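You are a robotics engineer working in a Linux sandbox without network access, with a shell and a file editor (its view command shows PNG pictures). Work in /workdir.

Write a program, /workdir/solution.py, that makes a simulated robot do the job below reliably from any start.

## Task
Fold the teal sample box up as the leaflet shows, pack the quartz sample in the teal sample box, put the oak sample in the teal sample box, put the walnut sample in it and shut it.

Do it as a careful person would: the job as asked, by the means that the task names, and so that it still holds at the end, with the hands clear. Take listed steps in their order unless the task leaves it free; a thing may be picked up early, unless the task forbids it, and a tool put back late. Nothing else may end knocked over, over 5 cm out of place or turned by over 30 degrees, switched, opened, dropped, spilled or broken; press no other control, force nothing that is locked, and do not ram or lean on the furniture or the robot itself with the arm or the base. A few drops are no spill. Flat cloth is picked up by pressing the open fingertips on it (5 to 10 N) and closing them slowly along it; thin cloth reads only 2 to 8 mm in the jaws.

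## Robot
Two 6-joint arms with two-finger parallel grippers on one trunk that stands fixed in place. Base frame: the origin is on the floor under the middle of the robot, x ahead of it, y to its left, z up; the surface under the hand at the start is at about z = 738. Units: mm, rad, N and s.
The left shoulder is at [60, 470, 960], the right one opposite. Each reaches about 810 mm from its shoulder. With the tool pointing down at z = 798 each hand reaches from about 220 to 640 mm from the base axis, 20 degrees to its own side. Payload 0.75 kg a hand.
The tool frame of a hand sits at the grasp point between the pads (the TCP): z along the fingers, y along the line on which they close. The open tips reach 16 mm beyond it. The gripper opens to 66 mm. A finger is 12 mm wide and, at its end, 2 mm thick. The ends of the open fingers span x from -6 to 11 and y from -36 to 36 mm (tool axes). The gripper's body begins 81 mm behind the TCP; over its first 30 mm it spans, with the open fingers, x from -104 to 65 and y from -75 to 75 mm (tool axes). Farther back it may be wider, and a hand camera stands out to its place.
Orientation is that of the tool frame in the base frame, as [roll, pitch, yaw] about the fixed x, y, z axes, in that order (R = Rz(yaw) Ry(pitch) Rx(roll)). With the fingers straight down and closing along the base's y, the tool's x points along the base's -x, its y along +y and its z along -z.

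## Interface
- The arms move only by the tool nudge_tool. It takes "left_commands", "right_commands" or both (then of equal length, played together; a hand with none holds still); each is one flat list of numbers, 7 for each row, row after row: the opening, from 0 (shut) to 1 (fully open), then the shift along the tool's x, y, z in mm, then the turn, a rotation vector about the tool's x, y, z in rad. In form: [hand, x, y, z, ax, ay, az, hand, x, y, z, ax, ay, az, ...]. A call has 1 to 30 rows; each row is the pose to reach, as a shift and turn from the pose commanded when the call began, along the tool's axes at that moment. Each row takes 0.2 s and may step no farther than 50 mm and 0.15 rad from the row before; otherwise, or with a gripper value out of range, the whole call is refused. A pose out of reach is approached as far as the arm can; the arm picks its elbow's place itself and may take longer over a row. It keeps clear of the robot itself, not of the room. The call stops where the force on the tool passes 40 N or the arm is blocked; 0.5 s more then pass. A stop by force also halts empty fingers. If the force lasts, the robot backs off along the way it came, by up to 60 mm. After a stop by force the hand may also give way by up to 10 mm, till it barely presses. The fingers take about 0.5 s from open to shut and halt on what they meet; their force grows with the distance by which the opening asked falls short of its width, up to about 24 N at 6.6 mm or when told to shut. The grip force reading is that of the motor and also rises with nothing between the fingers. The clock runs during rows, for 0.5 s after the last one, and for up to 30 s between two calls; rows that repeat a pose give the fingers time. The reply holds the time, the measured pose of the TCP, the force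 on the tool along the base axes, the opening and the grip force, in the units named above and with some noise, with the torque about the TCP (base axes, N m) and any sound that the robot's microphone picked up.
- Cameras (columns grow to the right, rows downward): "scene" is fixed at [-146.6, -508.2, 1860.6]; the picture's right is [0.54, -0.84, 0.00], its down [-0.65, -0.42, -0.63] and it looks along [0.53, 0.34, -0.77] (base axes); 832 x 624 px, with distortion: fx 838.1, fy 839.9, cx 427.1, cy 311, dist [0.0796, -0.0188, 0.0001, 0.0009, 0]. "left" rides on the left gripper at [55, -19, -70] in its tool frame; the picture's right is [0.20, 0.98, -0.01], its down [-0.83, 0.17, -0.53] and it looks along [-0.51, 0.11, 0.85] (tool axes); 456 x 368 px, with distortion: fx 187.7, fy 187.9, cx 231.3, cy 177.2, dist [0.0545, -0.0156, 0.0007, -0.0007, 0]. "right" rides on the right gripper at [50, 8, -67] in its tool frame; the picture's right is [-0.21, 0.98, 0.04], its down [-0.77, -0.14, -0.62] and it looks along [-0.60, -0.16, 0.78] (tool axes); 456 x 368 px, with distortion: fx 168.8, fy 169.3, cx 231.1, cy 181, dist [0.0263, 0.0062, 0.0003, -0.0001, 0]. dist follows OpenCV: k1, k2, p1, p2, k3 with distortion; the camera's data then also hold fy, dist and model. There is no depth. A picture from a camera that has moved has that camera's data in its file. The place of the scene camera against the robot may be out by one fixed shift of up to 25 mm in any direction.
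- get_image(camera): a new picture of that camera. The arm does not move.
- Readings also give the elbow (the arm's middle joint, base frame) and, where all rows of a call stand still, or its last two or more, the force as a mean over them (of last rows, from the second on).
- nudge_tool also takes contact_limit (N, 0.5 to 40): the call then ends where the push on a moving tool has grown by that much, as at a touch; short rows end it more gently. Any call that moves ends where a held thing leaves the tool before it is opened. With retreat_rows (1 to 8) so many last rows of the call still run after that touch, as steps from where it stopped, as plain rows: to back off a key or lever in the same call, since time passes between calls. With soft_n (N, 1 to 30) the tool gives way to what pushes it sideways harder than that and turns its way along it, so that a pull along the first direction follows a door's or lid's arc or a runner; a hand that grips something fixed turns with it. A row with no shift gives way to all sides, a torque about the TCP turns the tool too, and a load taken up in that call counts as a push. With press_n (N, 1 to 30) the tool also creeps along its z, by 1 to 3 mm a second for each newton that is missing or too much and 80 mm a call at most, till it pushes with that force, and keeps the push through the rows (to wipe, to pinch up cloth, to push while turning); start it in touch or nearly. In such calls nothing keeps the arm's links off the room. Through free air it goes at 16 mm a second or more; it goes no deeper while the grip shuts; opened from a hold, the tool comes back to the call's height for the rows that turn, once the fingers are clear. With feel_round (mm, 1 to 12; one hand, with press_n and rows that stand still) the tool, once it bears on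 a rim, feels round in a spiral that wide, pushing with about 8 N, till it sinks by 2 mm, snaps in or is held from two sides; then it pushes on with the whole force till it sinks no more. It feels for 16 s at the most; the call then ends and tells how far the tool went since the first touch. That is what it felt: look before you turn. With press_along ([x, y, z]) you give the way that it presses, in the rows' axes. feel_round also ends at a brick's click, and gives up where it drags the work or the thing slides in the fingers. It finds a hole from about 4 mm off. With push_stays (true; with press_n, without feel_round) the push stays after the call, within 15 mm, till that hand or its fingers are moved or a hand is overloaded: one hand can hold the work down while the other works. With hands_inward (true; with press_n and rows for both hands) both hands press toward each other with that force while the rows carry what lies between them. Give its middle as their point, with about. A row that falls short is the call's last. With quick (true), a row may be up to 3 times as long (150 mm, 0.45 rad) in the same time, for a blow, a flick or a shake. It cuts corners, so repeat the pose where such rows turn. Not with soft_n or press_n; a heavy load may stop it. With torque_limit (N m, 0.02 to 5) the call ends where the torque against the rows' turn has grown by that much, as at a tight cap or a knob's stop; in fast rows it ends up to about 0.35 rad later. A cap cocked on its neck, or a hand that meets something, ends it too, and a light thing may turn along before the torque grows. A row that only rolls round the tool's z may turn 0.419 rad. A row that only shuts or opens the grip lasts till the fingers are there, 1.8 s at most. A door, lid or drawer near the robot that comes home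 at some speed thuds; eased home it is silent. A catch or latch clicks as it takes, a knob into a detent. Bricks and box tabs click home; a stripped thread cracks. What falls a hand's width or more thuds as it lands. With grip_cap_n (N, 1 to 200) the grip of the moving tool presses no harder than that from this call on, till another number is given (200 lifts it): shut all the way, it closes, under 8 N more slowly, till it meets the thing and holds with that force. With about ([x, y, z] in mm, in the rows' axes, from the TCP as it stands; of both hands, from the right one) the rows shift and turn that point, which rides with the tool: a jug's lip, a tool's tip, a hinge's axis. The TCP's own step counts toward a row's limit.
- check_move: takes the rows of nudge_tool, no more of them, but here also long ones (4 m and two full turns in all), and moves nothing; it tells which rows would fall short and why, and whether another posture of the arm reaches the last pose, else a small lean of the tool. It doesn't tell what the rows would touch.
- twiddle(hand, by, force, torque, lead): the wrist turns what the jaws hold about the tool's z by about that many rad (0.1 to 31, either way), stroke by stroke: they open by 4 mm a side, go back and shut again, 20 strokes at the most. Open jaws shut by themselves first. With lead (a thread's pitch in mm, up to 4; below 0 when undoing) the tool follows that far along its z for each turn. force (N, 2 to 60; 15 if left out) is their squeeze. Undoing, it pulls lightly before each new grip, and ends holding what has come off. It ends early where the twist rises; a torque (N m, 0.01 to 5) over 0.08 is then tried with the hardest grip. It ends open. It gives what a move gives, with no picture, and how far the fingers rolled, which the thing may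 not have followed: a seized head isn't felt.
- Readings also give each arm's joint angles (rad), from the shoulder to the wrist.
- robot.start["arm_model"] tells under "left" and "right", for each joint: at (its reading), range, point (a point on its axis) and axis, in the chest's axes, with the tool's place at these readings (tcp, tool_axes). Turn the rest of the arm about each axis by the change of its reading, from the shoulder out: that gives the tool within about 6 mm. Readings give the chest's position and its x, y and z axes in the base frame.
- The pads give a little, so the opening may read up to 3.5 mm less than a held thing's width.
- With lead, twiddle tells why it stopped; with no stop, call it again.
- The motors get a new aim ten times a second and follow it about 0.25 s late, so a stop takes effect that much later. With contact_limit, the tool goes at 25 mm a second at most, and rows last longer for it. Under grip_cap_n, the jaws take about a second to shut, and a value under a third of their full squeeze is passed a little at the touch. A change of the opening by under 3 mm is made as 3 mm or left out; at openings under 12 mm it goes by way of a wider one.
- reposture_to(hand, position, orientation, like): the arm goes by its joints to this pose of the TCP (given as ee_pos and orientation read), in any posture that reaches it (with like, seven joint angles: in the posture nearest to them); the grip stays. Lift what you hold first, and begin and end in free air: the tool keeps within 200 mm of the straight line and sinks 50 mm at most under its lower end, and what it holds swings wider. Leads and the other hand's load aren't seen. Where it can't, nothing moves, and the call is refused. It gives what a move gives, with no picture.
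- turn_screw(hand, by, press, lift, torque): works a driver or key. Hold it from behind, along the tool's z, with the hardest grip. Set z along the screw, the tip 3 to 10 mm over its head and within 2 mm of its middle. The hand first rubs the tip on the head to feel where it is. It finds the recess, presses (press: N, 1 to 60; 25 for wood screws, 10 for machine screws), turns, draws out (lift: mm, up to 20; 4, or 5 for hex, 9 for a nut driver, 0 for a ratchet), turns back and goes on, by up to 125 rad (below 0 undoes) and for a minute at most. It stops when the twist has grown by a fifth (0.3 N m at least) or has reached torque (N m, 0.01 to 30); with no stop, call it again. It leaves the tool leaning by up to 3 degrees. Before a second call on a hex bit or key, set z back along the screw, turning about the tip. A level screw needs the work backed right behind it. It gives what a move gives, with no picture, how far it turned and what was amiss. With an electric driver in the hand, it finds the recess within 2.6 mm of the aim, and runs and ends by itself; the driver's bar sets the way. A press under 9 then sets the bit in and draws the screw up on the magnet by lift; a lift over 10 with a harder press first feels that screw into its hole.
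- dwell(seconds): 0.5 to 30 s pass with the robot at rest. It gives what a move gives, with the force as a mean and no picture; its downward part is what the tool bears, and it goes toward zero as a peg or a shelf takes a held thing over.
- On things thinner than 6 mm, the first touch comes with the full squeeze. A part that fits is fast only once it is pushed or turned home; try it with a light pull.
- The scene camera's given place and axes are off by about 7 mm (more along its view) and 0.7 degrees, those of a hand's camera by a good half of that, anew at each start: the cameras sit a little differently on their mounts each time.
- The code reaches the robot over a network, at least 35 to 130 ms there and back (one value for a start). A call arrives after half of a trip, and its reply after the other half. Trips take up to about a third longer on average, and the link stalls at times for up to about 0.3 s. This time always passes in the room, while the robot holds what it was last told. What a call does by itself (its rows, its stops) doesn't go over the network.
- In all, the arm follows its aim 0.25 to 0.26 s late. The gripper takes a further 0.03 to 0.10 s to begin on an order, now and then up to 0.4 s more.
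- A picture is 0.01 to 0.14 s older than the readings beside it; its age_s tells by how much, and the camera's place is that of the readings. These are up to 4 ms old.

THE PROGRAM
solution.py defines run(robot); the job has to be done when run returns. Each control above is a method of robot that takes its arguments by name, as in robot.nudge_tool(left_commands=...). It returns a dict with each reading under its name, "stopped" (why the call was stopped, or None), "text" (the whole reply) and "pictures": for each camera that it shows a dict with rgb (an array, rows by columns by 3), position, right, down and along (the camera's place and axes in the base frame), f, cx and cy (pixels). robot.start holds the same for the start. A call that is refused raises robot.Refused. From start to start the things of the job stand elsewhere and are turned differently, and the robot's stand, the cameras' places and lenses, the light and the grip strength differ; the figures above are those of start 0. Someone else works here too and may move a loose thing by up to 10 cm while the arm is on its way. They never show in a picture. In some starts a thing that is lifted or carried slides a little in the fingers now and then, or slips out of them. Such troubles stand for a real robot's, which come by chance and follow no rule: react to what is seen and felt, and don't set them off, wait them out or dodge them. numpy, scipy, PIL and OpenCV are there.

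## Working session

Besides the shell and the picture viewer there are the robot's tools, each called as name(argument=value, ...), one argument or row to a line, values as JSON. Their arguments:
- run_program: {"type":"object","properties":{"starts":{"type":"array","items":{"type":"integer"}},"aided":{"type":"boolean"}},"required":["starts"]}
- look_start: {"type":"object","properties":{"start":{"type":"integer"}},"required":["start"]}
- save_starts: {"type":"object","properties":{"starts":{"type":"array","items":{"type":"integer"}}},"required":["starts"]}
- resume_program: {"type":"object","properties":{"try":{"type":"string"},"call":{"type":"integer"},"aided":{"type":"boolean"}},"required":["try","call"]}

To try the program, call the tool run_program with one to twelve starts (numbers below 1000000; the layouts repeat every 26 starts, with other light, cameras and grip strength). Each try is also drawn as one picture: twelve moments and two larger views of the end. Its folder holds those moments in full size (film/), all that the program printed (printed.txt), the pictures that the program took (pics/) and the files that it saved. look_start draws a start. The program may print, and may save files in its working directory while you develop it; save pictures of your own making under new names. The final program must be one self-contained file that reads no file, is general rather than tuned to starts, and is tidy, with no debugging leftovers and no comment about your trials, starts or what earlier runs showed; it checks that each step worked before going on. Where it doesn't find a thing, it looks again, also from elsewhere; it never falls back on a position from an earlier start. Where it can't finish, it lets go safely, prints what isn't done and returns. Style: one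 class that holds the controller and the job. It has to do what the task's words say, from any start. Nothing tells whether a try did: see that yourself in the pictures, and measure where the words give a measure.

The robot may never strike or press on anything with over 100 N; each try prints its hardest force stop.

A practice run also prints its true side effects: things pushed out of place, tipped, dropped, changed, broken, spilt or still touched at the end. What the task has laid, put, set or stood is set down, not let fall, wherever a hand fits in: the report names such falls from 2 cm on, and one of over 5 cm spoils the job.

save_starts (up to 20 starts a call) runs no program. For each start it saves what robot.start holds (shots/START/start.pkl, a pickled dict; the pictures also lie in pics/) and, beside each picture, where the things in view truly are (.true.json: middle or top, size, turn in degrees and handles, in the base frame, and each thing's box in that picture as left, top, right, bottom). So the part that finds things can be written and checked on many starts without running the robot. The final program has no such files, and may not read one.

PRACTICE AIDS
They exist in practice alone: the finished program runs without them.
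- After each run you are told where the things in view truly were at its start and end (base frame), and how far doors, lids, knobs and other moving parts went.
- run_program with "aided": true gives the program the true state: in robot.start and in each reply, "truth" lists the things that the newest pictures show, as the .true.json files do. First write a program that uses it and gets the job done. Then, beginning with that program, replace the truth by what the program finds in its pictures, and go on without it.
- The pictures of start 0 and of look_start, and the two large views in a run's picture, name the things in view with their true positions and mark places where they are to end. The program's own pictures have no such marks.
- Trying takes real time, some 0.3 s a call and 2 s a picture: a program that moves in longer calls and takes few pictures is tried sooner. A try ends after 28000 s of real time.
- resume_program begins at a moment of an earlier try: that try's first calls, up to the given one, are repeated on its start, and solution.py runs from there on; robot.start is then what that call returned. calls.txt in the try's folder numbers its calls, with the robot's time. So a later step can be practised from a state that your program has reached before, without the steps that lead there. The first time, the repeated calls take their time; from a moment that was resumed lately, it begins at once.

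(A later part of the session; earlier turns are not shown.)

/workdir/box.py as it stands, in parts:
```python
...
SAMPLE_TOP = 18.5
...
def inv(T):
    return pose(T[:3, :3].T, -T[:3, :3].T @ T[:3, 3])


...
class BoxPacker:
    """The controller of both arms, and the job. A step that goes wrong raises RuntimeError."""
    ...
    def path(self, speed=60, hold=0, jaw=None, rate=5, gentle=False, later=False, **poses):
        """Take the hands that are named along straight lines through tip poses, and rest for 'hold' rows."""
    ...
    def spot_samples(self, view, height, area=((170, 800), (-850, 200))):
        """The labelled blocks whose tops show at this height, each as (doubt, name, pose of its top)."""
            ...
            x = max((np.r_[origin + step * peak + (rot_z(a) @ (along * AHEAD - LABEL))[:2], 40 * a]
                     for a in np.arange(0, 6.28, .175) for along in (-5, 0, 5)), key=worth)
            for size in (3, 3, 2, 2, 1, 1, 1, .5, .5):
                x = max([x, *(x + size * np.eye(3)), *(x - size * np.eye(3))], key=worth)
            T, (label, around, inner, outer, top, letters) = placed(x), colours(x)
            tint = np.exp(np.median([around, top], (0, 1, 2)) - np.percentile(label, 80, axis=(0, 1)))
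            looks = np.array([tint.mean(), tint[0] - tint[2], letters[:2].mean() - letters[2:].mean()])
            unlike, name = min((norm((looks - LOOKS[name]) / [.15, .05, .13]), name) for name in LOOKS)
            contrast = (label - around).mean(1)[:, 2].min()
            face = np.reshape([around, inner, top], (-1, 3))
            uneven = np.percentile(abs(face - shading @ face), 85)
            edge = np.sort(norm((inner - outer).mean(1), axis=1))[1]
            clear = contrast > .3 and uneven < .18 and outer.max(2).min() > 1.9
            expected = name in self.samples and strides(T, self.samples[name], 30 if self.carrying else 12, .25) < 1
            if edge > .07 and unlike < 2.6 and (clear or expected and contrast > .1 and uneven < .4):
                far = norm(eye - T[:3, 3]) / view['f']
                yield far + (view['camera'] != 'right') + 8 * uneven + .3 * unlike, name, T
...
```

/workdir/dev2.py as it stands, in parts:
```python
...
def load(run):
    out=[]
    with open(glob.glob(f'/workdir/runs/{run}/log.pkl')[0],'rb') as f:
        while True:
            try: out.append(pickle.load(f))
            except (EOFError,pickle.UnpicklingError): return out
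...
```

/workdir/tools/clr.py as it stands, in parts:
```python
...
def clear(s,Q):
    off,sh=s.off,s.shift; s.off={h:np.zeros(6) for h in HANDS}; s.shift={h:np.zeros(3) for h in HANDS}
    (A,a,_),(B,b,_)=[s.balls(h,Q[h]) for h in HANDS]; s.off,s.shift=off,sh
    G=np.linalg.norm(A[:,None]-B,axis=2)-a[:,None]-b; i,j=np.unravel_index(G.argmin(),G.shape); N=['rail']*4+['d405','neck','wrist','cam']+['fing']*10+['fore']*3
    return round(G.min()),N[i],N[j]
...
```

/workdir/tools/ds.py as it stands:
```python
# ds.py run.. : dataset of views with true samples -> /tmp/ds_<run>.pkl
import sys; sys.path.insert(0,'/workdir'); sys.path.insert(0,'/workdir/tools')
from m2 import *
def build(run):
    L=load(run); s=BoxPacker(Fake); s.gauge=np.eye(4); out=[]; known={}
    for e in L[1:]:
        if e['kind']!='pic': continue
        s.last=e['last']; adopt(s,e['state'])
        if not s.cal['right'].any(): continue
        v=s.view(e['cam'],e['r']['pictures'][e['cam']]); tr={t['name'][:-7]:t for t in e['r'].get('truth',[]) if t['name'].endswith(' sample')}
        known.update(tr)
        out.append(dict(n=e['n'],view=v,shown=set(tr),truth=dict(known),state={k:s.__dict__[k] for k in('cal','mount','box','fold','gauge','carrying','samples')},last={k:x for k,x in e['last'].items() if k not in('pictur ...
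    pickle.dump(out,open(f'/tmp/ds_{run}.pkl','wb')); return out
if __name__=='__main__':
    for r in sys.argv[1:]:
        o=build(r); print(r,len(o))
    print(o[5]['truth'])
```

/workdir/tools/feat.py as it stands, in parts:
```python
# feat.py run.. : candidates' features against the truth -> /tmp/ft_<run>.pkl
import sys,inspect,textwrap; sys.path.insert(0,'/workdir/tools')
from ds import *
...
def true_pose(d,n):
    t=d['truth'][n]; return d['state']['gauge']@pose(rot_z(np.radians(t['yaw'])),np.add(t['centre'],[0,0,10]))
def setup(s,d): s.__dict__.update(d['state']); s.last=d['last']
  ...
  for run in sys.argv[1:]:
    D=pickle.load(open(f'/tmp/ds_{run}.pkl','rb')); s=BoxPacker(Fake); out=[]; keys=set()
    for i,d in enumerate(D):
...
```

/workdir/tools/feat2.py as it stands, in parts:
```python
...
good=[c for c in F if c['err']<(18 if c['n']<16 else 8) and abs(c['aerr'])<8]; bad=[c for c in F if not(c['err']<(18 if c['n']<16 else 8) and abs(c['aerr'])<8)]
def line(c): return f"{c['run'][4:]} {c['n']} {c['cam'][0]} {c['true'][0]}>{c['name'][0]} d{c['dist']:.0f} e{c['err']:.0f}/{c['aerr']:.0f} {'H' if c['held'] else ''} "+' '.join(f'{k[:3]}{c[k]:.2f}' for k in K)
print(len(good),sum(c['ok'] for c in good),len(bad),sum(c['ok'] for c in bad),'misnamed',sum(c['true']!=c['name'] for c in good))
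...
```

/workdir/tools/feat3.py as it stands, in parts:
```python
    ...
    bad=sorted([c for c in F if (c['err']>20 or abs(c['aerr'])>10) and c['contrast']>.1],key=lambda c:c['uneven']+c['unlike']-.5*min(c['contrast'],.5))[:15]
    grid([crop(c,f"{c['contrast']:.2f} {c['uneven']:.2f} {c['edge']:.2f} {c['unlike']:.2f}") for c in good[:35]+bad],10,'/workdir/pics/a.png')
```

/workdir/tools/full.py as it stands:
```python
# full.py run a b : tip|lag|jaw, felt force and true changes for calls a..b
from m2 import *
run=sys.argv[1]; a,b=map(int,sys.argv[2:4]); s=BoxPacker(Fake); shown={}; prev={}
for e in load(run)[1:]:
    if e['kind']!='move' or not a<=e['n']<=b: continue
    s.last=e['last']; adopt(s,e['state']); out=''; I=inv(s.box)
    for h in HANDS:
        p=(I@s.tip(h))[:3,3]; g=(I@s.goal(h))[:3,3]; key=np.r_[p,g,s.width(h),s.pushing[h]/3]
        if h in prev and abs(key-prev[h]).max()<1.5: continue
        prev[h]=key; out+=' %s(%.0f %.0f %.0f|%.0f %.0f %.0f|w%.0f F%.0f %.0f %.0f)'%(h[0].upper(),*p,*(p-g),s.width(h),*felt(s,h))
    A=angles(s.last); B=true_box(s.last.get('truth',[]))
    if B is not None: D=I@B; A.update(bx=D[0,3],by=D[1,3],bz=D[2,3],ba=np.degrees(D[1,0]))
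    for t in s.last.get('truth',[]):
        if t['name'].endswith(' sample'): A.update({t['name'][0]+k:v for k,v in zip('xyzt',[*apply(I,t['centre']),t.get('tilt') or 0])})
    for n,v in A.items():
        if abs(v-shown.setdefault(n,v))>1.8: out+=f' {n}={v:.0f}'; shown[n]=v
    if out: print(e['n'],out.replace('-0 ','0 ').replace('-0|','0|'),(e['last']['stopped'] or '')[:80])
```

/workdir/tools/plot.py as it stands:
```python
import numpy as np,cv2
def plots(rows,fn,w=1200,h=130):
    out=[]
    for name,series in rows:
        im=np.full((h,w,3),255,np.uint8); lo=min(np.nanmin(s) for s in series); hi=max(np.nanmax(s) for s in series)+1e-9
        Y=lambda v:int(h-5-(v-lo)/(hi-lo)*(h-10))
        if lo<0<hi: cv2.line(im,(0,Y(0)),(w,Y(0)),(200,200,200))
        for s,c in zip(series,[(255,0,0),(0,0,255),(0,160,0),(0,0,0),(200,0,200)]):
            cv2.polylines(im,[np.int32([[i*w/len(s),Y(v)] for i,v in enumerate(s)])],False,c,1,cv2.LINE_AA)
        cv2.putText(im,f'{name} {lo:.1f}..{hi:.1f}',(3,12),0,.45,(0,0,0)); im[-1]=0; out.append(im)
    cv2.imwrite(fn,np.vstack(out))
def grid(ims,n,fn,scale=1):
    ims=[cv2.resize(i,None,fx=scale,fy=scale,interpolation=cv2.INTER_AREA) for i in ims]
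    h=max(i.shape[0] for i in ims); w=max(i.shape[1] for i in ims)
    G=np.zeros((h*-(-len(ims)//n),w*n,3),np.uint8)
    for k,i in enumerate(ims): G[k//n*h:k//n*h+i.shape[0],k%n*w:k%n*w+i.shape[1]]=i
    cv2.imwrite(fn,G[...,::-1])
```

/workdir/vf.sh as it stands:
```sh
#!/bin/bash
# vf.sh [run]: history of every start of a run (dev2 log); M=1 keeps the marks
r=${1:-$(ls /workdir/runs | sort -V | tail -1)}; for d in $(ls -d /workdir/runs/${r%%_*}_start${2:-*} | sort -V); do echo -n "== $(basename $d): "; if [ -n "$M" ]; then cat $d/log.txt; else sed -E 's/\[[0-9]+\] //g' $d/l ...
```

run_program(
  starts=[9,12,13,14,23,52],
  aided=true,
)

```text
start 9: the program ran to its end; ended at 1304 s after 750 calls; force stops 0; side effects: none; picture: runs/085_start9/film.png
truly, at the start (base frame, mm): teal sample box middle [357.0, 150.0, 734.0], turned -9.0 degrees; quartz sample middle [579.0, -69.0, 742.0], turned -98.0 degrees; teal sample box inside top [357.0, 152.0, 735.0], turned -9.0 degrees; oak sample middle [455.0, -96.0, 742.0], turned 64.0 degrees; walnut sample middle [298.0, -151.0, 742.0], turned -96.0 degrees; teal sample box inner wall middle [329.0, -27.0, 734.0], turned to 0.0 degrees (shut 90.0, open 0.0); teal sample box wall top middle [333.0, 1.0, 734.0], turned to -0.0 degrees (shut 90.0, open 0.0); teal sample box left side middle [241.0, 168.0, 734.0], turned to 0.0 degrees (shut 90.0, open 0.0); teal sample box front wall middle [338.0, 29.0, 734.0], turned to -0.0 degrees (shut 90.0, open 0.0); teal sample box left front ear middle [222.0, 47.0, 734.0], turned to -0.0 degrees (shut 90.0, open 0.0); teal sample box right side middle [472.0, 132.0, 734.0], turned to 0.0 degrees (shut 90.0, open 0.0); teal sample box back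 wall middle [376.0, 271.0, 734.0], turned to -0.0 degrees (shut 90.0, open 0.0); teal sample box right front ear middle [453.0, 11.0, 734.0], turned to -0.0 degrees (shut 90.0, open 0.0); teal sample box left back ear middle [260.0, 288.0, 734.0], turned to 0.0 degrees (shut 90.0, open 0.0); teal sample box right back ear middle [491.0, 252.0, 734.0], turned to 0.0 degrees (shut 90.0, open 0.0); teal sample box lid middle [394.0, 386.0, 734.0], turned to 0.0 degrees (shut 90.0, open 0.0)
truly, at the end (base frame, mm): teal sample box inside top [427.0, -103.0, 735.0], turned 0.0 degrees; teal sample box wall top middle [427.0, -198.0, 785.0], turned to 91.1 degrees (shut 90.0, open 0.0); teal sample box front wall middle [427.0, -202.0, 759.0], turned to 89.5 degrees (shut 90.0, open 0.0); teal sample box lid flap middle [427.0, -190.0, 762.0], turned to 86.8 degrees (shut 90.0, open 0.0); teal sample box inner wall middle [427.0, -195.0, 759.0], turned to 88.1 degrees (shut 90.0, open 0.0); teal sample box left side middle [336.0, -105.0, 759.0], turned to 91.4 degrees (shut 90.0, open 0.0); teal sample box left lid wing middle [339.0, -101.0, 764.0], turned to 89.7 degrees (shut 90.0, open 0.0); teal sample box lid middle [427.0, -98.0, 784.0], turned to 92.9 degrees (shut 90.0, open 0.0); teal sample box right side middle [518.0, -105.0, 759.0], turned to 90.7 degrees (shut 90.0, open 0.0); teal sample box back wall middle [426.0, -7.0, 759.0], turned to 87.6 degrees (shut 90.0, open 0.0)
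truly, parts that move: teal sample box inner wall turns from 90 (shut) to 0 (open) degrees: 0 at the start, -0.3 to 112.9 on the way, 88.1 at the end; teal sample box wall top turns from 90 (shut) to 0 (open) degrees: -0 at the start, -0 to 97.9 on the way, 91.1 at the end; teal sample box left side turns from 90 (shut) to 0 (open) degrees: 0 at the start, 0 to 155.9 on the way, 91.4 at the end; teal sample box front wall turns from 90 (shut) to 0 (open) degrees: -0 at the start, -0 to 90.5 on the way, 89.5 at the end; teal sample box left front ear turns from 90 (shut) to 0 (open) degrees: -0 at the start, -61.3 to 170.4 on the way, 89.6 at the end; teal sample box right side turns from 90 (shut) to 0 (open) degrees: 0 at the start, 0 to 157.7 on the way, 90.7 at the end; teal sample box back wall turns from 90 (shut) to 0 (open) degrees: -0 at the start, -9 to 90.5 on the way, 87.6 at the end; teal sample box right front ear turns from 90 (shut) to 0 (open) degrees: -0 at the start, -62.6 to 167.4 on the way, 89.6 at the end

start 12: the program ran to its end; ended at 1486 s after 907 calls; force stops 0; side effects: none; picture: runs/085_start12/film.png
truly, at the start (base frame, mm): teal sample box middle [490.0, 8.0, 748.0], turned 21.0 degrees; quartz sample middle [359.0, -254.0, 756.0], turned -157.0 degrees; teal sample box inside top [489.0, 10.0, 749.0], turned 21.0 degrees; oak sample middle [351.0, -396.0, 756.0], turned 79.0 degrees; walnut sample middle [507.0, -323.0, 756.0], turned -31.0 degrees; teal sample box left back ear middle [337.0, 80.0, 748.0], turned to 0.0 degrees (shut 90.0, open 0.0); teal sample box left side middle [380.0, -34.0, 748.0], turned to 0.0 degrees (shut 90.0, open 0.0); teal sample box left front ear middle [424.0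, -148.0, 748.0], turned to -0.0 degrees (shut 90.0, open 0.0); teal sample box left lid wing middle [302.0, 196.0, 748.0], turned to 0.0 degrees (shut 90.0, open 0.0); teal sample box back wall middle [446.0, 122.0, 748.0], turned to -0.0 degrees (shut 90.0, open 0.0); teal sample box lid middle [404.0, 232.0, 748.0], turned to 0.0 degrees (shut 90.0, open 0.0); teal sample box front wall middle [534.0, -106.0, 748.0], turned to -0.0 degrees (shut 90.0, open 0.0); teal sample box wall top middle [544.0, -133.0, 748.0], turned to -0.0 degrees (shut 90.0, open 0.0); teal sample box inner wall middle [554.0, -159.0, 748.0], turned to 0.0 degrees (shut 90.0, open 0.0); teal sample box right back ear middle [555.0, 164.0, 748.0], turned to 0.0 degrees (shut 90.0, open 0.0); teal sample box right side middle [599.0, 50.0, 748.0], turned to 0.0 degrees (shut 90.0, open 0.0)
truly, at the end (base frame, mm): teal sample box wall top middle [417.0, -200.0, 799.0], turned to 92.0 degrees (shut 90.0, open 0.0); teal sample box front wall middle [417.0, -203.0, 773.0], turned to 89.5 degrees (shut 90.0, open 0.0); teal sample box lid flap middle [417.0, -191.0, 777.0], turned to 87.1 degrees (shut 90.0, open 0.0); teal sample box inner wall middle [417.0, -196.0, 773.0], turned to 87.2 degrees (shut 90.0, open 0.0); teal sample box left lid wing middle [331.0, -101.0, 778.0], turned to 89.7 degrees (shut 90.0, open 0.0); teal sample box left side middle [327.0, -105.0, 773.0], turned to 91.4 degrees (shut 90.0, open 0.0); teal sample box lid middle [418.0, -99.0, 799.0], turned to 92.6 degrees (shut 90.0, open 0.0); teal sample box right side middle [509.0, -108.0, 773.0], turned to 90.9 degrees (shut 90.0, open 0.0); teal sample box back wall middle [420.0, -9.0, 773.0], turned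 to 87.5 degrees (shut 90.0, open 0.0)
truly, parts that move: teal sample box left back ear turns from 90 (shut) to 0 (open) degrees: 0 at the start, -50.5 to 172 on the way, 89.6 at the end; teal sample box left side turns from 90 (shut) to 0 (open) degrees: 0 at the start, 0 to 152.7 on the way, 91.4 at the end; teal sample box left front ear turns from 90 (shut) to 0 (open) degrees: -0 at the start, -50.5 to 164.7 on the way, 89.6 at the end; teal sample box left lid wing turns from 90 (shut) to 0 (open) degrees: 0 at the start, 0 to 169.5 on the way, 89.7 at the end; teal sample box back wall turns from 90 (shut) to 0 (open) degrees: -0 at the start, -5.1 to 90.5 on the way, 87.5 at the end; teal sample box lid turns from 90 (shut) to 0 (open) degrees: 0 at the start, -0.2 to 92.6 on the way, 92.6 at the end; teal sample box front wall turns from 90 (shut) to 0 (open) degrees: -0 at the start, -0 to 90.5 on the way, 89.5 at the end; teal sample box wall top turns from 90 (shut) to 0 (open) degrees: -0 at the start, -0 to 97.9 on the way, 92 at the end

start 13: the program ran to its end; ended at 1798 s after 1048 calls; force stops 1, the hardest at 40 N; side effects: none; picture: runs/085_start13/film.png
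truly, at the start (base frame, mm): teal sample box middle [505.0, 19.0, 741.0], turned 14.0 degrees; quartz sample middle [489.0, -251.0, 750.0], turned -15.0 degrees; teal sample box inside top [505.0, 21.0, 743.0], turned 14.0 degrees; oak sample middle [608.0, -325.0, 750.0], turned -158.0 degrees; walnut sample middle [516.0, -404.0, 750.0], turned -69.0 degrees; teal sample box left back ear middle [363.0, 109.0, 741.0], turned to 0.0 degrees (shut 90.0, open 0.0); teal sample box left side middle [391.0, -9.0, 741.0], turned to 0.0 degrees (shut 90.0, open 0.0); teal sample box back wall middle [476.0, 138.0, 741.0], turned to -0.0 degrees (shut 90.0, open 0.0); teal sample box left lid wing middle [343.0, 229.0, 741.0], turned to 0.0 degrees (shut 90.0, open 0.0); teal sample box left front ear middle [421.0, -128.0, 741.0], turned to -0.0 degrees (shut 90.0, open 0.0); teal sample box lid middle [448.0, 251.0, 741.0], turned to 0.0 degrees (shut 90.0, open 0.0); teal sample box front wall middle [534.0, -100.0, 741.0], turned to -0.0 degrees (shut 90.0, open 0.0); teal sample box right back ear middle [590.0, 165.0, 741.0], turned to 0.0 degrees (shut 90.0, open 0.0); teal sample box right side middle [619.0, 47.0, 741.0], turned to 0.0 degrees (shut 90.0, open 0.0); teal sample box wall top middle [541.0, -128.0, 741.0], turned to -0.0 degrees (shut 90.0, open 0.0); teal sample box inner wall middle [548.0, -155.0, 741.0], turned to -0.0 degrees (shut 90.0, open 0.0)
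truly, at the end (base frame, mm): teal sample box inside top [419.0, -91.0, 743.0], turned 0.0 degrees; teal sample box wall top middle [418.0, -186.0, 792.0], turned to 90.2 degrees (shut 90.0, open 0.0); teal sample box front wall middle [418.0, -189.0, 767.0], turned to 89.5 degrees (shut 90.0, open 0.0); teal sample box inner wall middle [418.0, -182.0, 767.0], turned to 89.0 degrees (shut 90.0, open 0.0); teal sample box lid flap middle [418.0, -178.0, 767.0], turned to 86.2 degrees (shut 90.0, open 0.0); teal sample box left side middle [328.0, -92.0, 767.0], turned to 91.4 degrees (shut 90.0, open 0.0); teal sample box left lid wing middle [332.0, -88.0, 770.0], turned to 90.3 degrees (shut 90.0, open 0.0); teal sample box lid middle [419.0, -85.0, 790.0], turned to 93.5 degrees (shut 90.0, open 0.0); teal sample box right side middle [509.0, -93.0, 767.0], turned to 91.5 degrees (shut 90.0, open 0.0); teal sample box back wall middle [419.0, 5.0, 767.0], turned to 87.6 degrees (shut 90.0, open 0.0)
truly, parts that move: teal sample box left back ear turns from 90 (shut) to 0 (open) degrees: 0 at the start, -47.9 to 171.4 on the way, 89.7 at the end; teal sample box left side turns from 90 (shut) to 0 (open) degrees: 0 at the start, 0 to 152.1 on the way, 91.4 at the end; teal sample box back wall turns from 90 (shut) to 0 (open) degrees: -0 at the start, -7.7 to 90.6 on the way, 87.6 at the end; teal sample box left lid wing turns from 90 (shut) to 0 (open) degrees: 0 at the start, 0 to 172 on the way, 90.3 at the end; teal sample box left front ear turns from 90 (shut) to 0 (open) degrees: -0 at the start, -47.9 to 167.7 on the way, 89.6 at the end; teal sample box lid turns from 90 (shut) to 0 (open) degrees: 0 at the start, -5.1 to 93.5 on the way, 93.5 at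 the end; teal sample box front wall turns from 90 (shut) to 0 (open) degrees: -0 at the start, -0 to 90.7 on the way, 89.5 at the end; teal sample box right back ear turns from 90 (shut) to 0 (open) degrees: 0 at the start, -67 to 172 on the way, 89.5 at the end

start 14: the program ran to its end; ended at 1437 s after 829 calls; force stops 0; side effects: none; picture: runs/085_start14/film.png
truly, at the start (base frame, mm): teal sample box middle [483.0, 48.0, 744.0], turned 4.0 degrees; quartz sample middle [368.0, -377.0, 753.0], turned 3.0 degrees; teal sample box inside top [483.0, 50.0, 746.0], turned 4.0 degrees; oak sample middle [543.0, -375.0, 753.0], turned -169.0 degrees; walnut sample middle [451.0, -249.0, 753.0], turned 21.0 degrees; teal sample box left side middle [366.0, 40.0, 744.0], turned to 0.0 degrees (shut 90.0, open 0.0); teal sample box inner wall middle [496.0, -131.0, 744.0], turned to 0.0 degrees (shut 90.0, open 0.0); teal sample box left front ear middle [375.0, -82.0, 744.0], turned to -0.0 degrees (shut 90.0, open 0.0); teal sample box left back ear middle [358.0, 161.0, 744.0], turned to 0.0 degrees (shut 90.0, open 0.0); teal sample box wall top middle [494.0, -103.0, 744.0], turned to -0.0 degrees (shut 90.0, open 0.0); teal sample box front wall middle [492.0, -74.0, 744.0], turned to -0.0 degrees (shut 90.0, open 0.0); teal sample box back wall middle [474.0, 170.0, 744.0], turned to -0.0 degrees (shut 90.0, open 0.0); teal sample box left lid wing middle [359.0, 283.0, 744.0], turned to 0.0 degrees (shut 90.0, open 0.0); teal sample box right front ear middle [609.0, -66.0, 744.0], turned to -0.0 degrees (shut 90.0, open 0.0); teal sample box lid middle [466.0, 287.0, 744.0], turned to 0.0 degrees (shut 90.0, open 0.0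)
truly, at the end (base frame, mm): teal sample box wall top middle [422.0, -200.0, 795.0], turned to 94.1 degrees (shut 90.0, open 0.0); teal sample box lid flap middle [422.0, -191.0, 775.0], turned to 87.5 degrees (shut 90.0, open 0.0); teal sample box front wall middle [422.0, -203.0, 770.0], turned to 89.5 degrees (shut 90.0, open 0.0); teal sample box inner wall middle [422.0, -196.0, 770.0], turned to 85.1 degrees (shut 90.0, open 0.0); teal sample box left lid wing middle [336.0, -102.0, 776.0], turned to 89.7 degrees (shut 90.0, open 0.0); teal sample box left side middle [332.0, -105.0, 770.0], turned to 91.5 degrees (shut 90.0, open 0.0); teal sample box lid middle [423.0, -99.0, 796.0], turned to 92.1 degrees (shut 90.0, open 0.0); teal sample box right side middle [514.0, -107.0, 770.0], turned to 91.0 degrees (shut 90.0, open 0.0); teal sample box back wall middle [423.0, -8.0, 770.0], turned to 87.5 degrees (shut 90.0, open 0.0)
truly, parts that move: teal sample box left side turns from 90 (shut) to 0 (open) degrees: 0 at the start, 0 to 161.5 on the way, 91.5 at the end; teal sample box inner wall turns from 90 (shut) to 0 (open) degrees: 0 at the start, -0.3 to 111.5 on the way, 85.1 at the end; teal sample box left front ear turns from 90 (shut) to 0 (open) degrees: -0 at the start, -78.9 to 165 on the way, 89.6 at the end; teal sample box left back ear turns from 90 (shut) to 0 (open) degrees: 0 at the start, -78.9 to 168.5 on the way, 89.5 at the end; teal sample box wall top turns from 90 (shut) to 0 (open) degrees: -0 at the start, -0 to 97.8 on the way, 94.1 at the end; teal sample box front wall turns from 90 (shut) to 0 (open) degrees: -0 at the start, -0 to 90.5 on the way, 89.5 at the end; teal sample box back wall turns from 90 (shut) to 0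 (open) degrees: -0 at the start, -3.5 to 90.5 on the way, 87.5 at the end; teal sample box left lid wing turns from 90 (shut) to 0 (open) degrees: 0 at the start, 0 to 164.9 on the way, 89.7 at the end

start 23: the program ran to its end; ended at 377 s after 338 calls; force stops 0; side effects: none; picture: runs/085_start23/film.png
truly, at the start (base frame, mm): teal sample box middle [488.0, 191.0, 737.0], turned 11.0 degrees; quartz sample middle [618.0, -176.0, 746.0], turned 86.0 degrees; teal sample box inside top [488.0, 193.0, 739.0], turned 11.0 degrees; oak sample middle [592.0, -64.0, 746.0], turned -170.0 degrees; walnut sample middle [443.0, -203.0, 746.0], turned -151.0 degrees; teal sample box left side middle [373.0, 169.0, 737.0], turned to 0.0 degrees (shut 90.0, open 0.0); teal sample box left back ear middle [351.0, 289.0, 737.0], turned to 0.0 degrees (shut 90.0, open 0.0); teal sample box back wall middle [466.0, 311.0, 737.0], turned to -0.0 degrees (shut 90.0, open 0.0); teal sample box left front ear middle [396.0, 49.0, 737.0], turned to -0.0 degrees (shut 90.0, open 0.0); teal sample box front wall middle [511.0, 71.0, 737.0], turned to -0.0 degrees (shut 90.0, open 0.0); teal sample box right side middle [603.0, 213.0, 737.0], turned to 0.0 degrees (shut 90.0, open 0.0); teal sample box wall top middle [516.0, 42.0, 737.0], turned to -0.0 degrees (shut 90.0, open 0.0); teal sample box left lid wing middle [338.0, 410.0, 737.0], turned to 0.0 degrees (shut 90.0, open 0.0); teal sample box right back ear middle [581.0, 332.0, 737.0], turned to 0.0 degrees (shut 90.0, open 0.0); teal sample box lid middle [444.0, 426.0, 737.0], turned to 0.0 degrees (shut 90.0, open 0.0); teal sample box inner wall middle [521.0, 15.0, 737.0], turned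 to 0.0 degrees (shut 90.0, open 0.0)
truly, at the end (base frame, mm): teal sample box middle [488.0, 191.0, 737.0], turned 11.0 degrees; quartz sample middle [618.0, -176.0, 746.0], turned 86.0 degrees; teal sample box inside top [488.0, 193.0, 739.0], turned 11.0 degrees; oak sample middle [592.0, -64.0, 746.0], turned -170.0 degrees; walnut sample middle [424.0, -323.0, 746.0], turned -152.0 degrees; teal sample box lid flap middle [423.0, 537.0, 737.0], turned to 0.0 degrees (shut 90.0, open 0.0); teal sample box right lid wing middle [548.0, 449.0, 737.0], turned to 0.0 degrees (shut 90.0, open 0.0); teal sample box lid middle [444.0, 426.0, 737.0], turned to 0.0 degrees (shut 90.0, open 0.0); teal sample box inner wall middle [521.0, 15.0, 737.0], turned to 0.0 degrees (shut 90.0, open 0.0); teal sample box wall top middle [516.0, 42.0, 737.0], turned to -0.0 degrees (shut 90.0, open 0.0); teal sample box left front ear middle [396.0, 49.0, 737.0], turned to -0.0 degrees (shut 90.0, open 0.0); teal sample box front wall middle [511.0, 71.0, 737.0], turned to -0.0 degrees (shut 90.0, open 0.0); teal sample box left lid wing middle [338.0, 410.0, 737.0], turned to 0.0 degrees (shut 90.0, open 0.0); teal sample box right back ear middle [581.0, 332.0, 737.0], turned to 0.0 degrees (shut 90.0, open 0.0); teal sample box back wall middle [466.0, 311.0, 737.0], turned to -0.0 degrees (shut 90.0, open 0.0); teal sample box right front ear middle [626.0, 92.0, 737.0], turned to -0.0 degrees (shut 90.0, open 0.0)
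truly, parts that move: teal sample box left side turns from 90 (shut) to 0 (open) degrees: 0 at the start, 0 to 0 on the way, 0 at the end; teal sample box left back ear turns from 90 (shut) to 0 (open) degrees: 0 at the start, 0 to 0 on the way, 0 at the end; teal sample box back wall turns from 90 (shut) to 0 (open) degrees: -0 at the start, -0 to -0 on the way, -0 at the end; teal sample box left front ear turns from 90 (shut) to 0 (open) degrees: -0 at the start, -0 to -0 on the way, -0 at the end; teal sample box front wall turns from 90 (shut) to 0 (open) degrees: -0 at the start, -0 to -0 on the way, -0 at the end; teal sample box right side turns from 90 (shut) to 0 (open) degrees: 0 at the start, 0 to 0 on the way, 0 at the end; teal sample box wall top turns from 90 (shut) to 0 (open) degrees: -0 at the start, -0 to -0 on the way, -0 at the end; teal sample box left lid wing turns from 90 (shut) to 0 (open) degrees: 0 at the start, 0 to 0 on the way, 0 at the end

start 52: the program ran to its end; ended at 1580 s after 927 calls; force stops 2, the hardest at 40 N; side effects: none; picture: runs/085_start52/film.png
truly, at the start (base frame, mm): teal sample box middle [457.0, 114.0, 735.0], turned 7.0 degrees; quartz sample middle [500.0, -186.0, 743.0], turned 19.0 degrees; teal sample box inside top [457.0, 116.0, 736.0], turned 7.0 degrees; oak sample middle [684.0, -160.0, 743.0], turned -41.0 degrees; walnut sample middle [654.0, -267.0, 743.0], turned -167.0 degrees; teal sample box left side middle [341.0, 101.0, 735.0], turned to 0.0 degrees (shut 90.0, open 0.0); teal sample box left back ear middle [327.0, 222.0, 735.0], turned to 0.0 degrees (shut 90.0, open 0.0); teal sample box left front ear middle [355.0, -21.0, 735.0], turned to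 -0.0 degrees (shut 90.0, open 0.0); teal sample box back wall middle [443.0, 236.0, 735.0], turned to -0.0 degrees (shut 90.0, open 0.0); teal sample box front wall middle [471.0, -7.0, 735.0], turned to -0.0 degrees (shut 90.0, open 0.0); teal sample box wall top middle [474.0, -36.0, 735.0], turned to -0.0 degrees (shut 90.0, open 0.0); teal sample box left lid wing middle [323.0, 343.0, 735.0], turned to 0.0 degrees (shut 90.0, open 0.0); teal sample box inner wall middle [478.0, -64.0, 735.0], turned to 0.0 degrees (shut 90.0, open 0.0); teal sample box right side middle [574.0, 128.0, 735.0], turned to 0.0 degrees (shut 90.0, open 0.0); teal sample box lid middle [430.0, 352.0, 735.0], turned to 0.0 degrees (shut 90.0, open 0.0); teal sample box right back ear middle [560.0, 249.0, 735.0], turned to 0.0 degrees (shut 90.0, open 0.0)
truly, at the end (base frame, mm): teal sample box inside top [438.0, -98.0, 736.0], turned -2.0 degrees; teal sample box wall top middle [434.0, -194.0, 786.0], turned to 86.8 degrees (shut 90.0, open 0.0); teal sample box lid flap middle [434.0, -185.0, 765.0], turned to 87.4 degrees (shut 90.0, open 0.0); teal sample box front wall middle [434.0, -197.0, 760.0], turned to 89.5 degrees (shut 90.0, open 0.0); teal sample box inner wall middle [434.0, -190.0, 761.0], turned to 92.4 degrees (shut 90.0, open 0.0); teal sample box left lid wing middle [351.0, -93.0, 766.0], turned to 90.1 degrees (shut 90.0, open 0.0); teal sample box left side middle [347.0, -96.0, 760.0], turned to 91.1 degrees (shut 90.0, open 0.0); teal sample box lid middle [438.0, -93.0, 786.0], turned to 92.3 degrees (shut 90.0, open 0.0); teal sample box right side middle [529.0, -104.0, 760.0], turned to 91.2 degrees (shut 90.0, open 0.0); teal sample box back wall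 middle [442.0, -2.0, 760.0], turned to 87.5 degrees (shut 90.0, open 0.0)
truly, parts that move: teal sample box left side turns from 90 (shut) to 0 (open) degrees: 0 at the start, 0 to 162 on the way, 91.1 at the end; teal sample box left back ear turns from 90 (shut) to 0 (open) degrees: 0 at the start, -78.9 to 164.3 on the way, 89.5 at the end; teal sample box left front ear turns from 90 (shut) to 0 (open) degrees: -0 at the start, -78.9 to 169.2 on the way, 89.6 at the end; teal sample box back wall turns from 90 (shut) to 0 (open) degrees: -0 at the start, -3.1 to 90.5 on the way, 87.5 at the end; teal sample box front wall turns from 90 (shut) to 0 (open) degrees: -0 at the start, -0 to 90.5 on the way, 89.5 at the end; teal sample box wall top turns from 90 (shut) to 0 (open) degrees: -0 at the start, -0 to 97.4 on the way, 86.8 at the end; teal sample box left lid wing turns from 90 (shut) to 0 (open) degrees: 0 at the start, 0 to 171.9 on the way, 90.1 at the end; teal sample box inner wall turns from 90 (shut) to 0 (open) degrees: 0 at the start, -0.1 to 111.4 on the way, 92.4 at the end
```

```bash
cd /workdir && ./vf.sh 085 | sed -E 's/(<[0-9]+ ! park: the [a-z]+ sample) does not stay where it was seen>/\1 ns>/g'
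```

```text
== 085_start9: cal0.98 cal0.97 parkw slid1/-0 parko (30 oak moved 59) <30 ! park: a finger came down on something> parko slid-/1 parkq <70 ! park: the quartz sample ns> parkq slid1/-0 tilt5 cal0.97 poke+26 Ls:88 preRs:8/11 Rs:83 Rs:90 Rfe:88 Lfe:89 poke+3 fw:48/45,wt5 (339 heard: click, click) roll_front:fw90,wt82/90 Rbe:94/91 Lbe:88 drag: preRw:4 poke+17 Rw:95 preLw:2/6 poke-40 Lw?:38 Lw:93 poke+29 flap:58 lift_lid:bw15,1/-2 raise_back:bw28,lid4/1 : put_inq slid1/1 put_inq: put_ino slid1/0 put_ino: put_inw slid1/1 put_inw: tuck_lid:bw91/88,96/93,flap58/87 <750 ! The box is folded, packed and shut.> END 750 
== 085_start12: cal0.99 cal0.91 parkq slid0/2 cal0.95 edge Ls?:0 drag: poke-27 Ls?:27 drag: Ls:86 preRs:8 poke-24 Rs?:22/24 Rs:84 Rs:91 Rfe:90 Lfe:86 poke+2 fw:33/44,wt17/6 (440 heard: click, click) roll_front:fw90,wt92 drag: Rbe:92 Lbe:91 drag: preRw:4,X+4 drag:X+4 poke+18 Rw:96,X+4 drag:X+4 preLw:2/5,X+4 poke-45 Lw?:42/45,X+4 drag:X+4 Lw:92,X+4 poke+22 flap:54,X+4 lift_lid:bw12/16,6/1,X+4 raise_back:bw24/30,lid8/2,X+4 :X+4 put_inq slid-/0 put_inq:X+4 put_ino slid-/-2 put_ino:X+4 put_inw slid0/0 put_inw:X+4 tuck_lid:bw92/88,102/93,flap54/87,X+4 <907 ! The box is folded, packed and shut.> END 907 
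== 085_start13: cal0.91 cal0.92 parkq (18 quartz moved 70) <19 ! park: no hold on the quartz sample> parkq slid1/0 cal0.95 edge Ls?:4/0 drag: edge Ls?:4/0 drag: edge Ls?:2 drag: <206 ! fold flat: stopped in row 4 (right hand): the force on the tool passed its limit at 40 N> Ls?:0 poke+17 Ls:87 drag: drag: preRs:8 Rs:84 Rs:91 Rfe:86 Rfe:92 drag: Lfe:86 poke-0 fw?:0,wt0/3 poke+5 fw:35/45,wt15/7 (520 heard: click, click) roll_front:fw90,wt84/90 drag: Rbe:92 drag: Lbe:86 Lbe:92/95 drag: drag: preRw:4 poke+8 Rw:94 drag: preLw:3/6 poke+17 Lw:102/99,X+3 drag: drag: poke-36 flap?:36 flap:58 lift_lid:bw6/18,11/-1,Lw102/90 raise_back:bw25/31,lid11/4 : put_inq slid-4/-1 put_inq: put_ino slid0/-2 put_ino: put_inw slid-3/-0 put_inw: tuck_lid:bw84/88,99/94,flap58/86 <1048 ! The box is folded, packed and shut.> END 1048 
== 085_start14: cal0.99 cal0.98 parkw slid-0/1 cal0.99 edge Ls?:2 drag: poke-14 Ls?:12 poke-34 Ls?:35 drag: Ls:86 Ls:95 preRs:12 Rs:Ls95/87,81 Rs:88 Rfe:92 Lfe:88 poke+3 fw:36/45,wt14/6 (392 heard: click, click) roll_front:fw92,wt84/90 Rbe:89 Lbe:94/90 drag: preRw:4 poke+19 Rw:97 drag: preLw:4 poke-42 Lw?:42 drag: Lw:94 poke+31 flap:56 lift_lid:bw16,1 raise_back:bw32,lid1 : put_inq slid1/0 put_inq: put_ino slid-0/-1 put_ino: put_inw slid-1/0 put_inw: tuck_lid:bw88,100/92,flap56/88 <829 ! The box is folded, packed and shut.> END 829 
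== 085_start23: cal0.92 cal0.99 parkw slid0/-1 parko <47 ! park: the oak sample ns> parko <75 ! park: the oak sample ns> parko <103 ! park: the oak sample ns> parko <131 ! park: the oak sample ns> parko <159 ! park: the oak sample ns> parko <187 ! park: the oak sample ns> parko <215 ! park: the oak sample ns> parko <243 ! park: the oak sample ns> parko <271 ! park: the oak sample ns> parko <299 ! park: the oak sample ns> parko <327 ! park: the oak sample ns> <338 ! Stopped: a sample stays in the way. Not done: lay out the flat box, fold the box up, pack the quartz sample, pack the oak sample, pack the walnut samp> END 338 
== 085_start52: cal0.88 cal0.90 parkq slid1/3 cal0.91 edge Ls?:3/0 drag: poke-11 Ls?:11 poke-32 Ls?:33 drag: Ls:84 Ls:94 preRs:12 Rs:Ls94/87,80/84 Rs:88/91 Rfe:88 Lfe:88 poke+4 fw:34/45,wt15/6 (406 heard: click, click) roll_front:fw91,wt72/90 drag: Rbe:90 Lbe:90/87 drag: preRw:4 poke+19 Rw:98 drag: preLw:2/6 <597 ! fold flat: stopped in row 3 (right hand): the force on the tool passed its limit at 40 N> Lw?:4/10 poke+12 <630 ! fold flat: stopped in row 5 (right hand): the force on the tool passed its limit at 40 N> Lw?:100 drag: poke+36 flap:56 lift_lid:bw16,0,Lw100/90 raise_back:bw24/30,lid8/1 : put_inq slid1/0 put_inq: put_ino rake (773 oak moved 108) put_ino: put_ino slid-1/-1 put_ino: put_inw (818 left tool) <819 ! put in: stopped in row 3 (right hand): the held thing left the tool> put_inw?: put_inw slid5/-1 put_inw: put_inw slid0/-1 put_inw: tuck_lid:bw90,104/92,flap56/87 <927 ! The box is folded, packed and shut.> END 927 
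```

```bash
cd /workdir && python3 tools/ds.py 085_start{9,23,52,12,13,14} >/dev/null; cat > tools/vs.py <<'EOF'
# vs.py run:a:b .. : right-hand pictures of these calls, with what spot_samples finds against the truth
import sys; sys.path.insert(0,'/workdir/tools')
from feat import *
from plot import grid
ims=[]; s=BoxPacker(Fake)
for arg in sys.argv[1:]:
    run,a,b=arg.split(':')
    for d in pickle.load(open(f'/tmp/ds_{run}.pkl','rb')):
        if int(a)<=d['n']<=int(b) and d['view']['camera']!='left':
            setup(s,d); box.LOG.clear(); got=list(box.spot_samples(s,d['view'],s.box[2,3]+SAMPLE_TOP)); out=[]
            for c in box.LOG:
                n=min(d['truth'],key=lambda n:norm(true_pose(d,n)[:2,3]-c['T'][:2,3])); E=inv(true_pose(d,n))@c['T']; ok=any((g[2]==c['T']).all() for g in got)
                if norm(E[:2,3])<25: out.append(f"{n[0]}>{c['name'][0]}{'+' if ok else '-'} e{(c['T']-true_pose(d,n))[:2,3].round().astype(int)} a{np.degrees(np.arctan2(E[1,0],E[0,0])):.0f}"+('' if ok else ' '+' '.join(f'{k[:3]}{c[k]:.2f}' for k in('contrast','uneven','edge','unlike','dark'))))
            print(d['n'],d['view']['camera'][0],'; '.join(out))
            if d['view']['camera']=='right': im=d['view']['rgb'].copy(); cv2.putText(im,str(d['n']),(5,20),0,.7,(255,255,0),2); ims.append(im)
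grid(ims,4,'/workdir/pics/a.png',.8)
EOF
python3 tools/vs.py 085_start23:29:37 085_start9:52:58 085_start52:819:870
```

```text
29 r o>o- e[6 0] a2 con0.47 une1.03 edg0.74 unl0.60 dar1.79; q>q+ e[ 1 -1] a-0
31 r w>w+ e[ 2 -1] a1; q>q+ e[-1 -1] a-1; o>q- e[ -2 -20] a20 con0.24 une0.54 edg0.16 unl1.15 dar3.02
32 s q>q+ e[-1 -1] a-0; o>o+ e[ 0 -1] a-0
34 r o>o- e[6 0] a3 con0.53 une1.02 edg0.66 unl0.73 dar1.79; q>q+ e[2 0] a-1
36 r w>w+ e[ 2 -1] a2; q>q+ e[-1 -1] a-1
37 s q>q+ e[-1 -1] a-0; o>o+ e[ 0 -1] a-0
52 r q>q- e[-6 13] a39 con0.12 une0.82 edg0.06 unl3.80 dar1.79
54 r q>q+ e[ 0 -7] a2; o>o+ e[1 1] a-0
55 s w>w+ e[ 1 -2] a1
57 r q>q- e[-15   6] a89 con0.01 une0.15 edg0.35 unl3.41 dar1.79
827 r q>q+ e[1 2] a1; o>o+ e[1 1] a1
832 r w>w+ e[-2  0] a2; q>q+ e[3 3] a2
833 s w>w+ e[ 0 -1] a1; q>q+ e[ 1 -3] a-1; o>o+ e[ 2 -4] a1
835 r w>w+ e[-1 -2] a1
836 s w>w+ e[ 0 -3] a1; q>q+ e[ 1 -3] a-1; o>o+ e[ 2 -4] a1
838 r w>w+ e[-1 -2] a1
843 r w>w- e[17  0] a17 con0.43 une0.68 edg0.04 unl1.21 dar3.14
848 r w>w+ e[-1 -2] a-0
851 r q>q+ e[1 2] a1; o>o+ e[1 1] a-0
856 r w>w+ e[0 0] a1; q>q+ e[3 3] a2
857 s w>w+ e[ 2 -3] a1; q>q+ e[ 1 -3] a-1; o>o+ e[ 2 -4] a1
859 r w>w+ e[ 1 -2] a1
860 s w>w+ e[ 2 -2] a2; q>q+ e[ 1 -3] a0; o>o+ e[ 2 -4] a1
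862 r w>w+ e[ 0 -2] a-0
867 r w>o- e[10  5] a-15 con0.49 une0.51 edg0.09 unl3.53 dar2.47; q>o- e[12 -8] a72 con0.01 une0.38 edg0.23 unl2.03 dar2.48
```

View /workdir/pics/a.png

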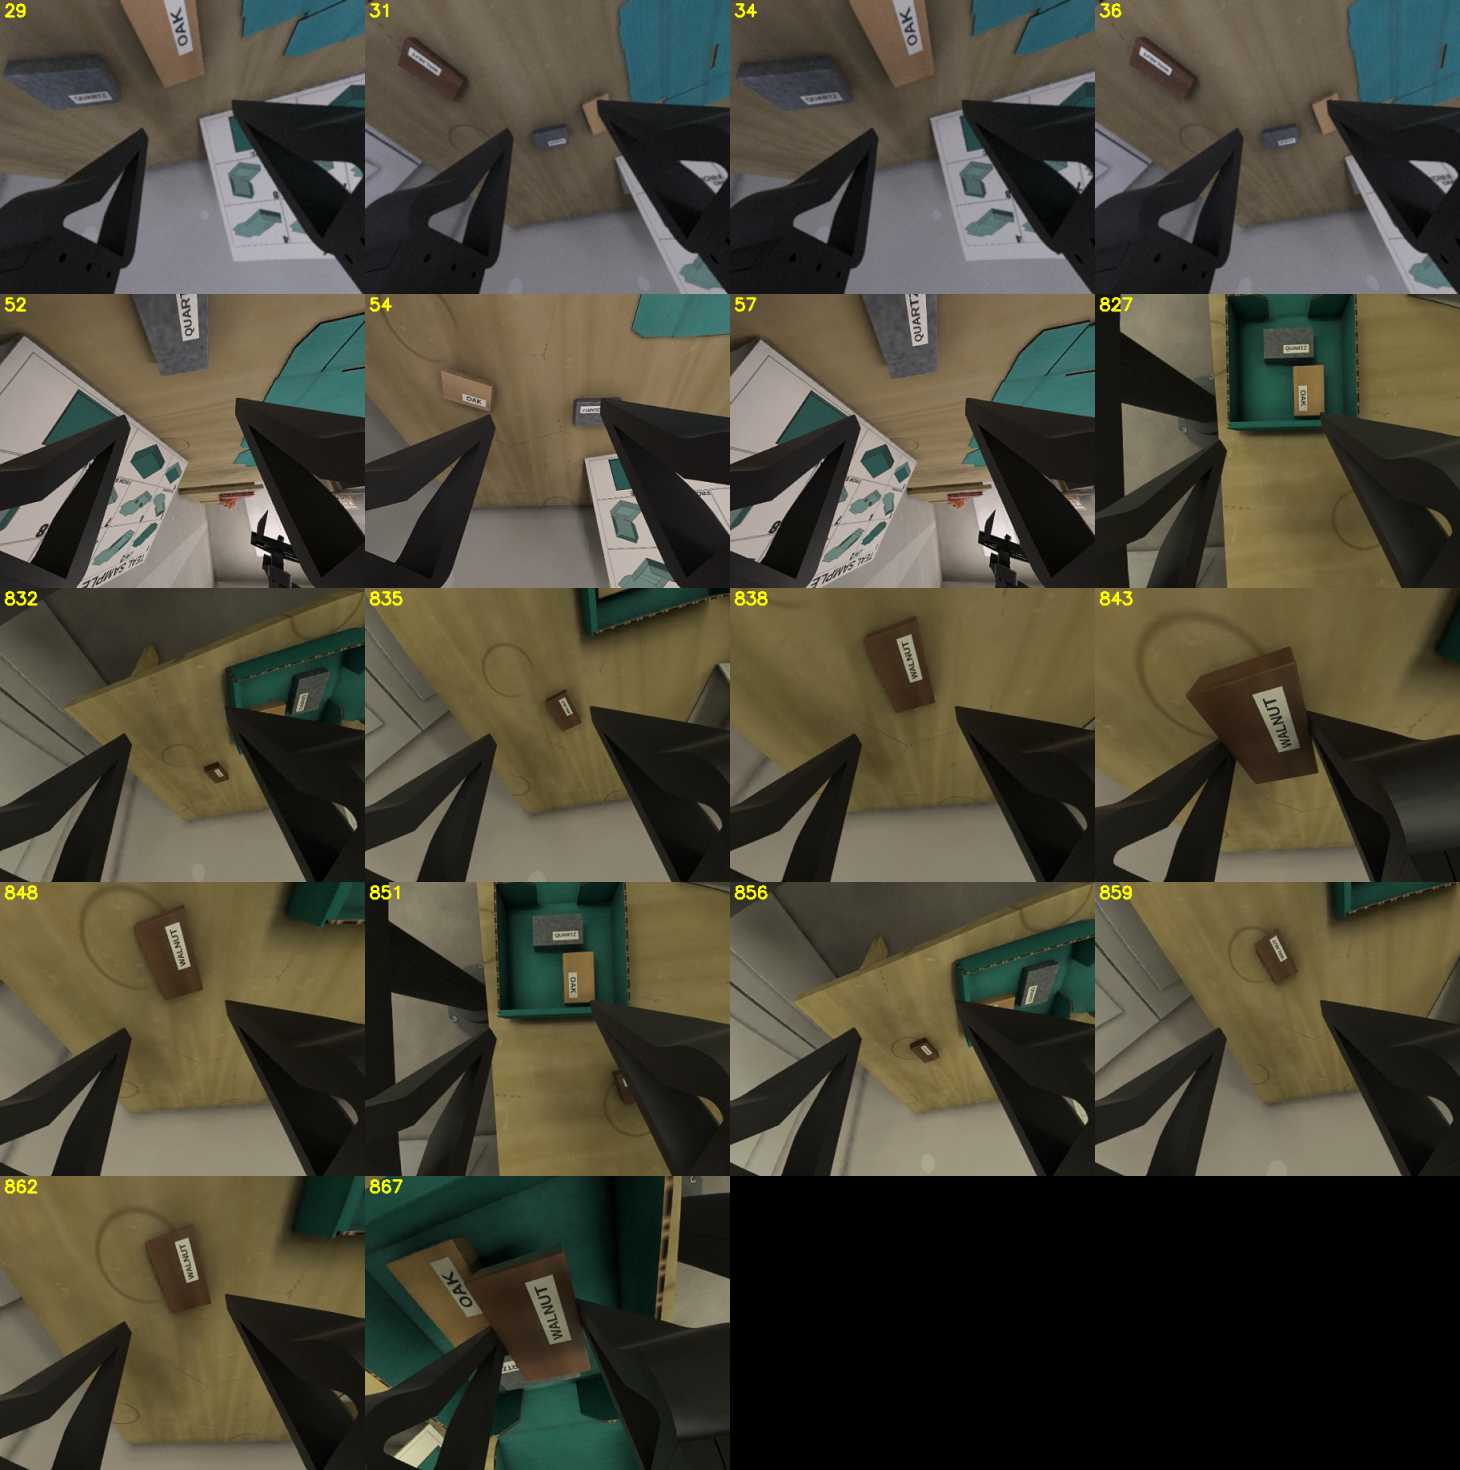

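```bash
cd /workdir/tools && python3 full.py 085_start13 203 207; echo; python3 full.py 085_start52 594 598; echo; python3 full.py 085_start52 617 631; echo; python3 full.py 085_start9 27 33
```

```text
203  L(47 19 5|2 0 0|w0 F-4 -1 -28) R(-107 9 7|3 0 1|w66 F9 1 -6) 
204  R(-107 10 7|3 0 1|w66 F16 1 -6) 
205  R(-106 10 16|-6 0 -16|w66 F12 -8 21) Ls=11 
206  L(47 18 5|0 0 0|w0 F1 0 -2) R(-104 -4 12|0 0 0|w66 F0 0 -3) Ls=0 stopped in row 4 (right hand): the force on the tool passed its limit at 40 N (t
207  L(50 20 7|3 2 1|w25 F1 -2 -4) R(-102 -4 12|2 0 0|w66 F-4 -4 6) bx=-10 

594  L(40 224 2|0 2 -3|w0 F-1 -3 -29) R(-93 217 7|3 0 1|w66 F9 4 -9) 
595  R(-92 216 7|3 0 1|w66 F13 3 -8) 
596  R(-89 217 21|-2 0 -6|w66 F12 -2 11) Lw=24 
597  L(41 223 3|0 0 0|w0 F0 0 -1) R(-92 212 10|0 0 0|w66 F0 1 -3) Lw=10 stopped in row 3 (right hand): the force on the tool passed its limit at 40 N (t
598  L(40 220 6|0 -4 3|w24 F3 -1 -8) R(-92 213 12|1 1 2|w66 F-1 -1 1) bx=17 by=-1 

617  L(39 223 2|-1 1 -3|w0 F-1 1 -25) R(-103 218 7|1 1 3|w66 F5 10 -19) 
618  R(-98 219 7|-3 3 1|w66 F2 2 -5) 
619  R(-92 217 7|3 0 1|w66 F8 3 -10) 
620  L(39 223 2|-1 1 -3|w0 F-7 1 -25) 
621  R(-86 216 23|0 0 -4|w66 F10 -3 11) Lw=32 
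622  L(40 223 2|0 1 -3|w0 F0 0 -24) R(-110 219 42|2 2 0|w66 F1 4 -7) Lw=12 
623  R(-105 214 17|-1 2 -1|w66 F4 9 -18) 
624  R(-97 215 9|-4 3 1|w66 F2 1 -5) 
625  R(-90 211 9|2 -1 2|w66 F5 -1 -2) 
626  R(-84 212 22|-1 0 3|w66 F7 1 5) Lw=34 
627  R(-62 211 36|6 0 7|w66 F6 -2 2) Lw=72 
628  R(-44 208 36|7 -3 4|w66 F7 0 -6) Lw=100 
629  R(-27 205 23|10 -5 -4|w66 F6 1 -10) Lw=143 
630  L(39 223 3|0 0 0|w0 F0 0 -1) R(-23 203 11|0 0 0|w66 F1 1 -2) Lw=172 stopped in row 5 (right hand): the force on the tool passed its limit at 40 N (t
631  L(39 219 5|0 -4 2|w24 F4 -2 -7) R(-22 203 12|1 0 1|w66 F5 8 -12) Lw=169 

28  L(13 339 163|1 1 -1|w66 F0 0 -0) R(134 -228 92|-2 -1 -2|w66 F-1 0 3) 
30  R(137 -224 19|1 4 15|w65 F11 11 -32) ox=185 oy=-266 
32  L(13 340 168|-1 1 -1|w66 F1 0 -1) ox=186 
33  R(134 -227 141|-2 0 1|w66 F0 0 9) 
```

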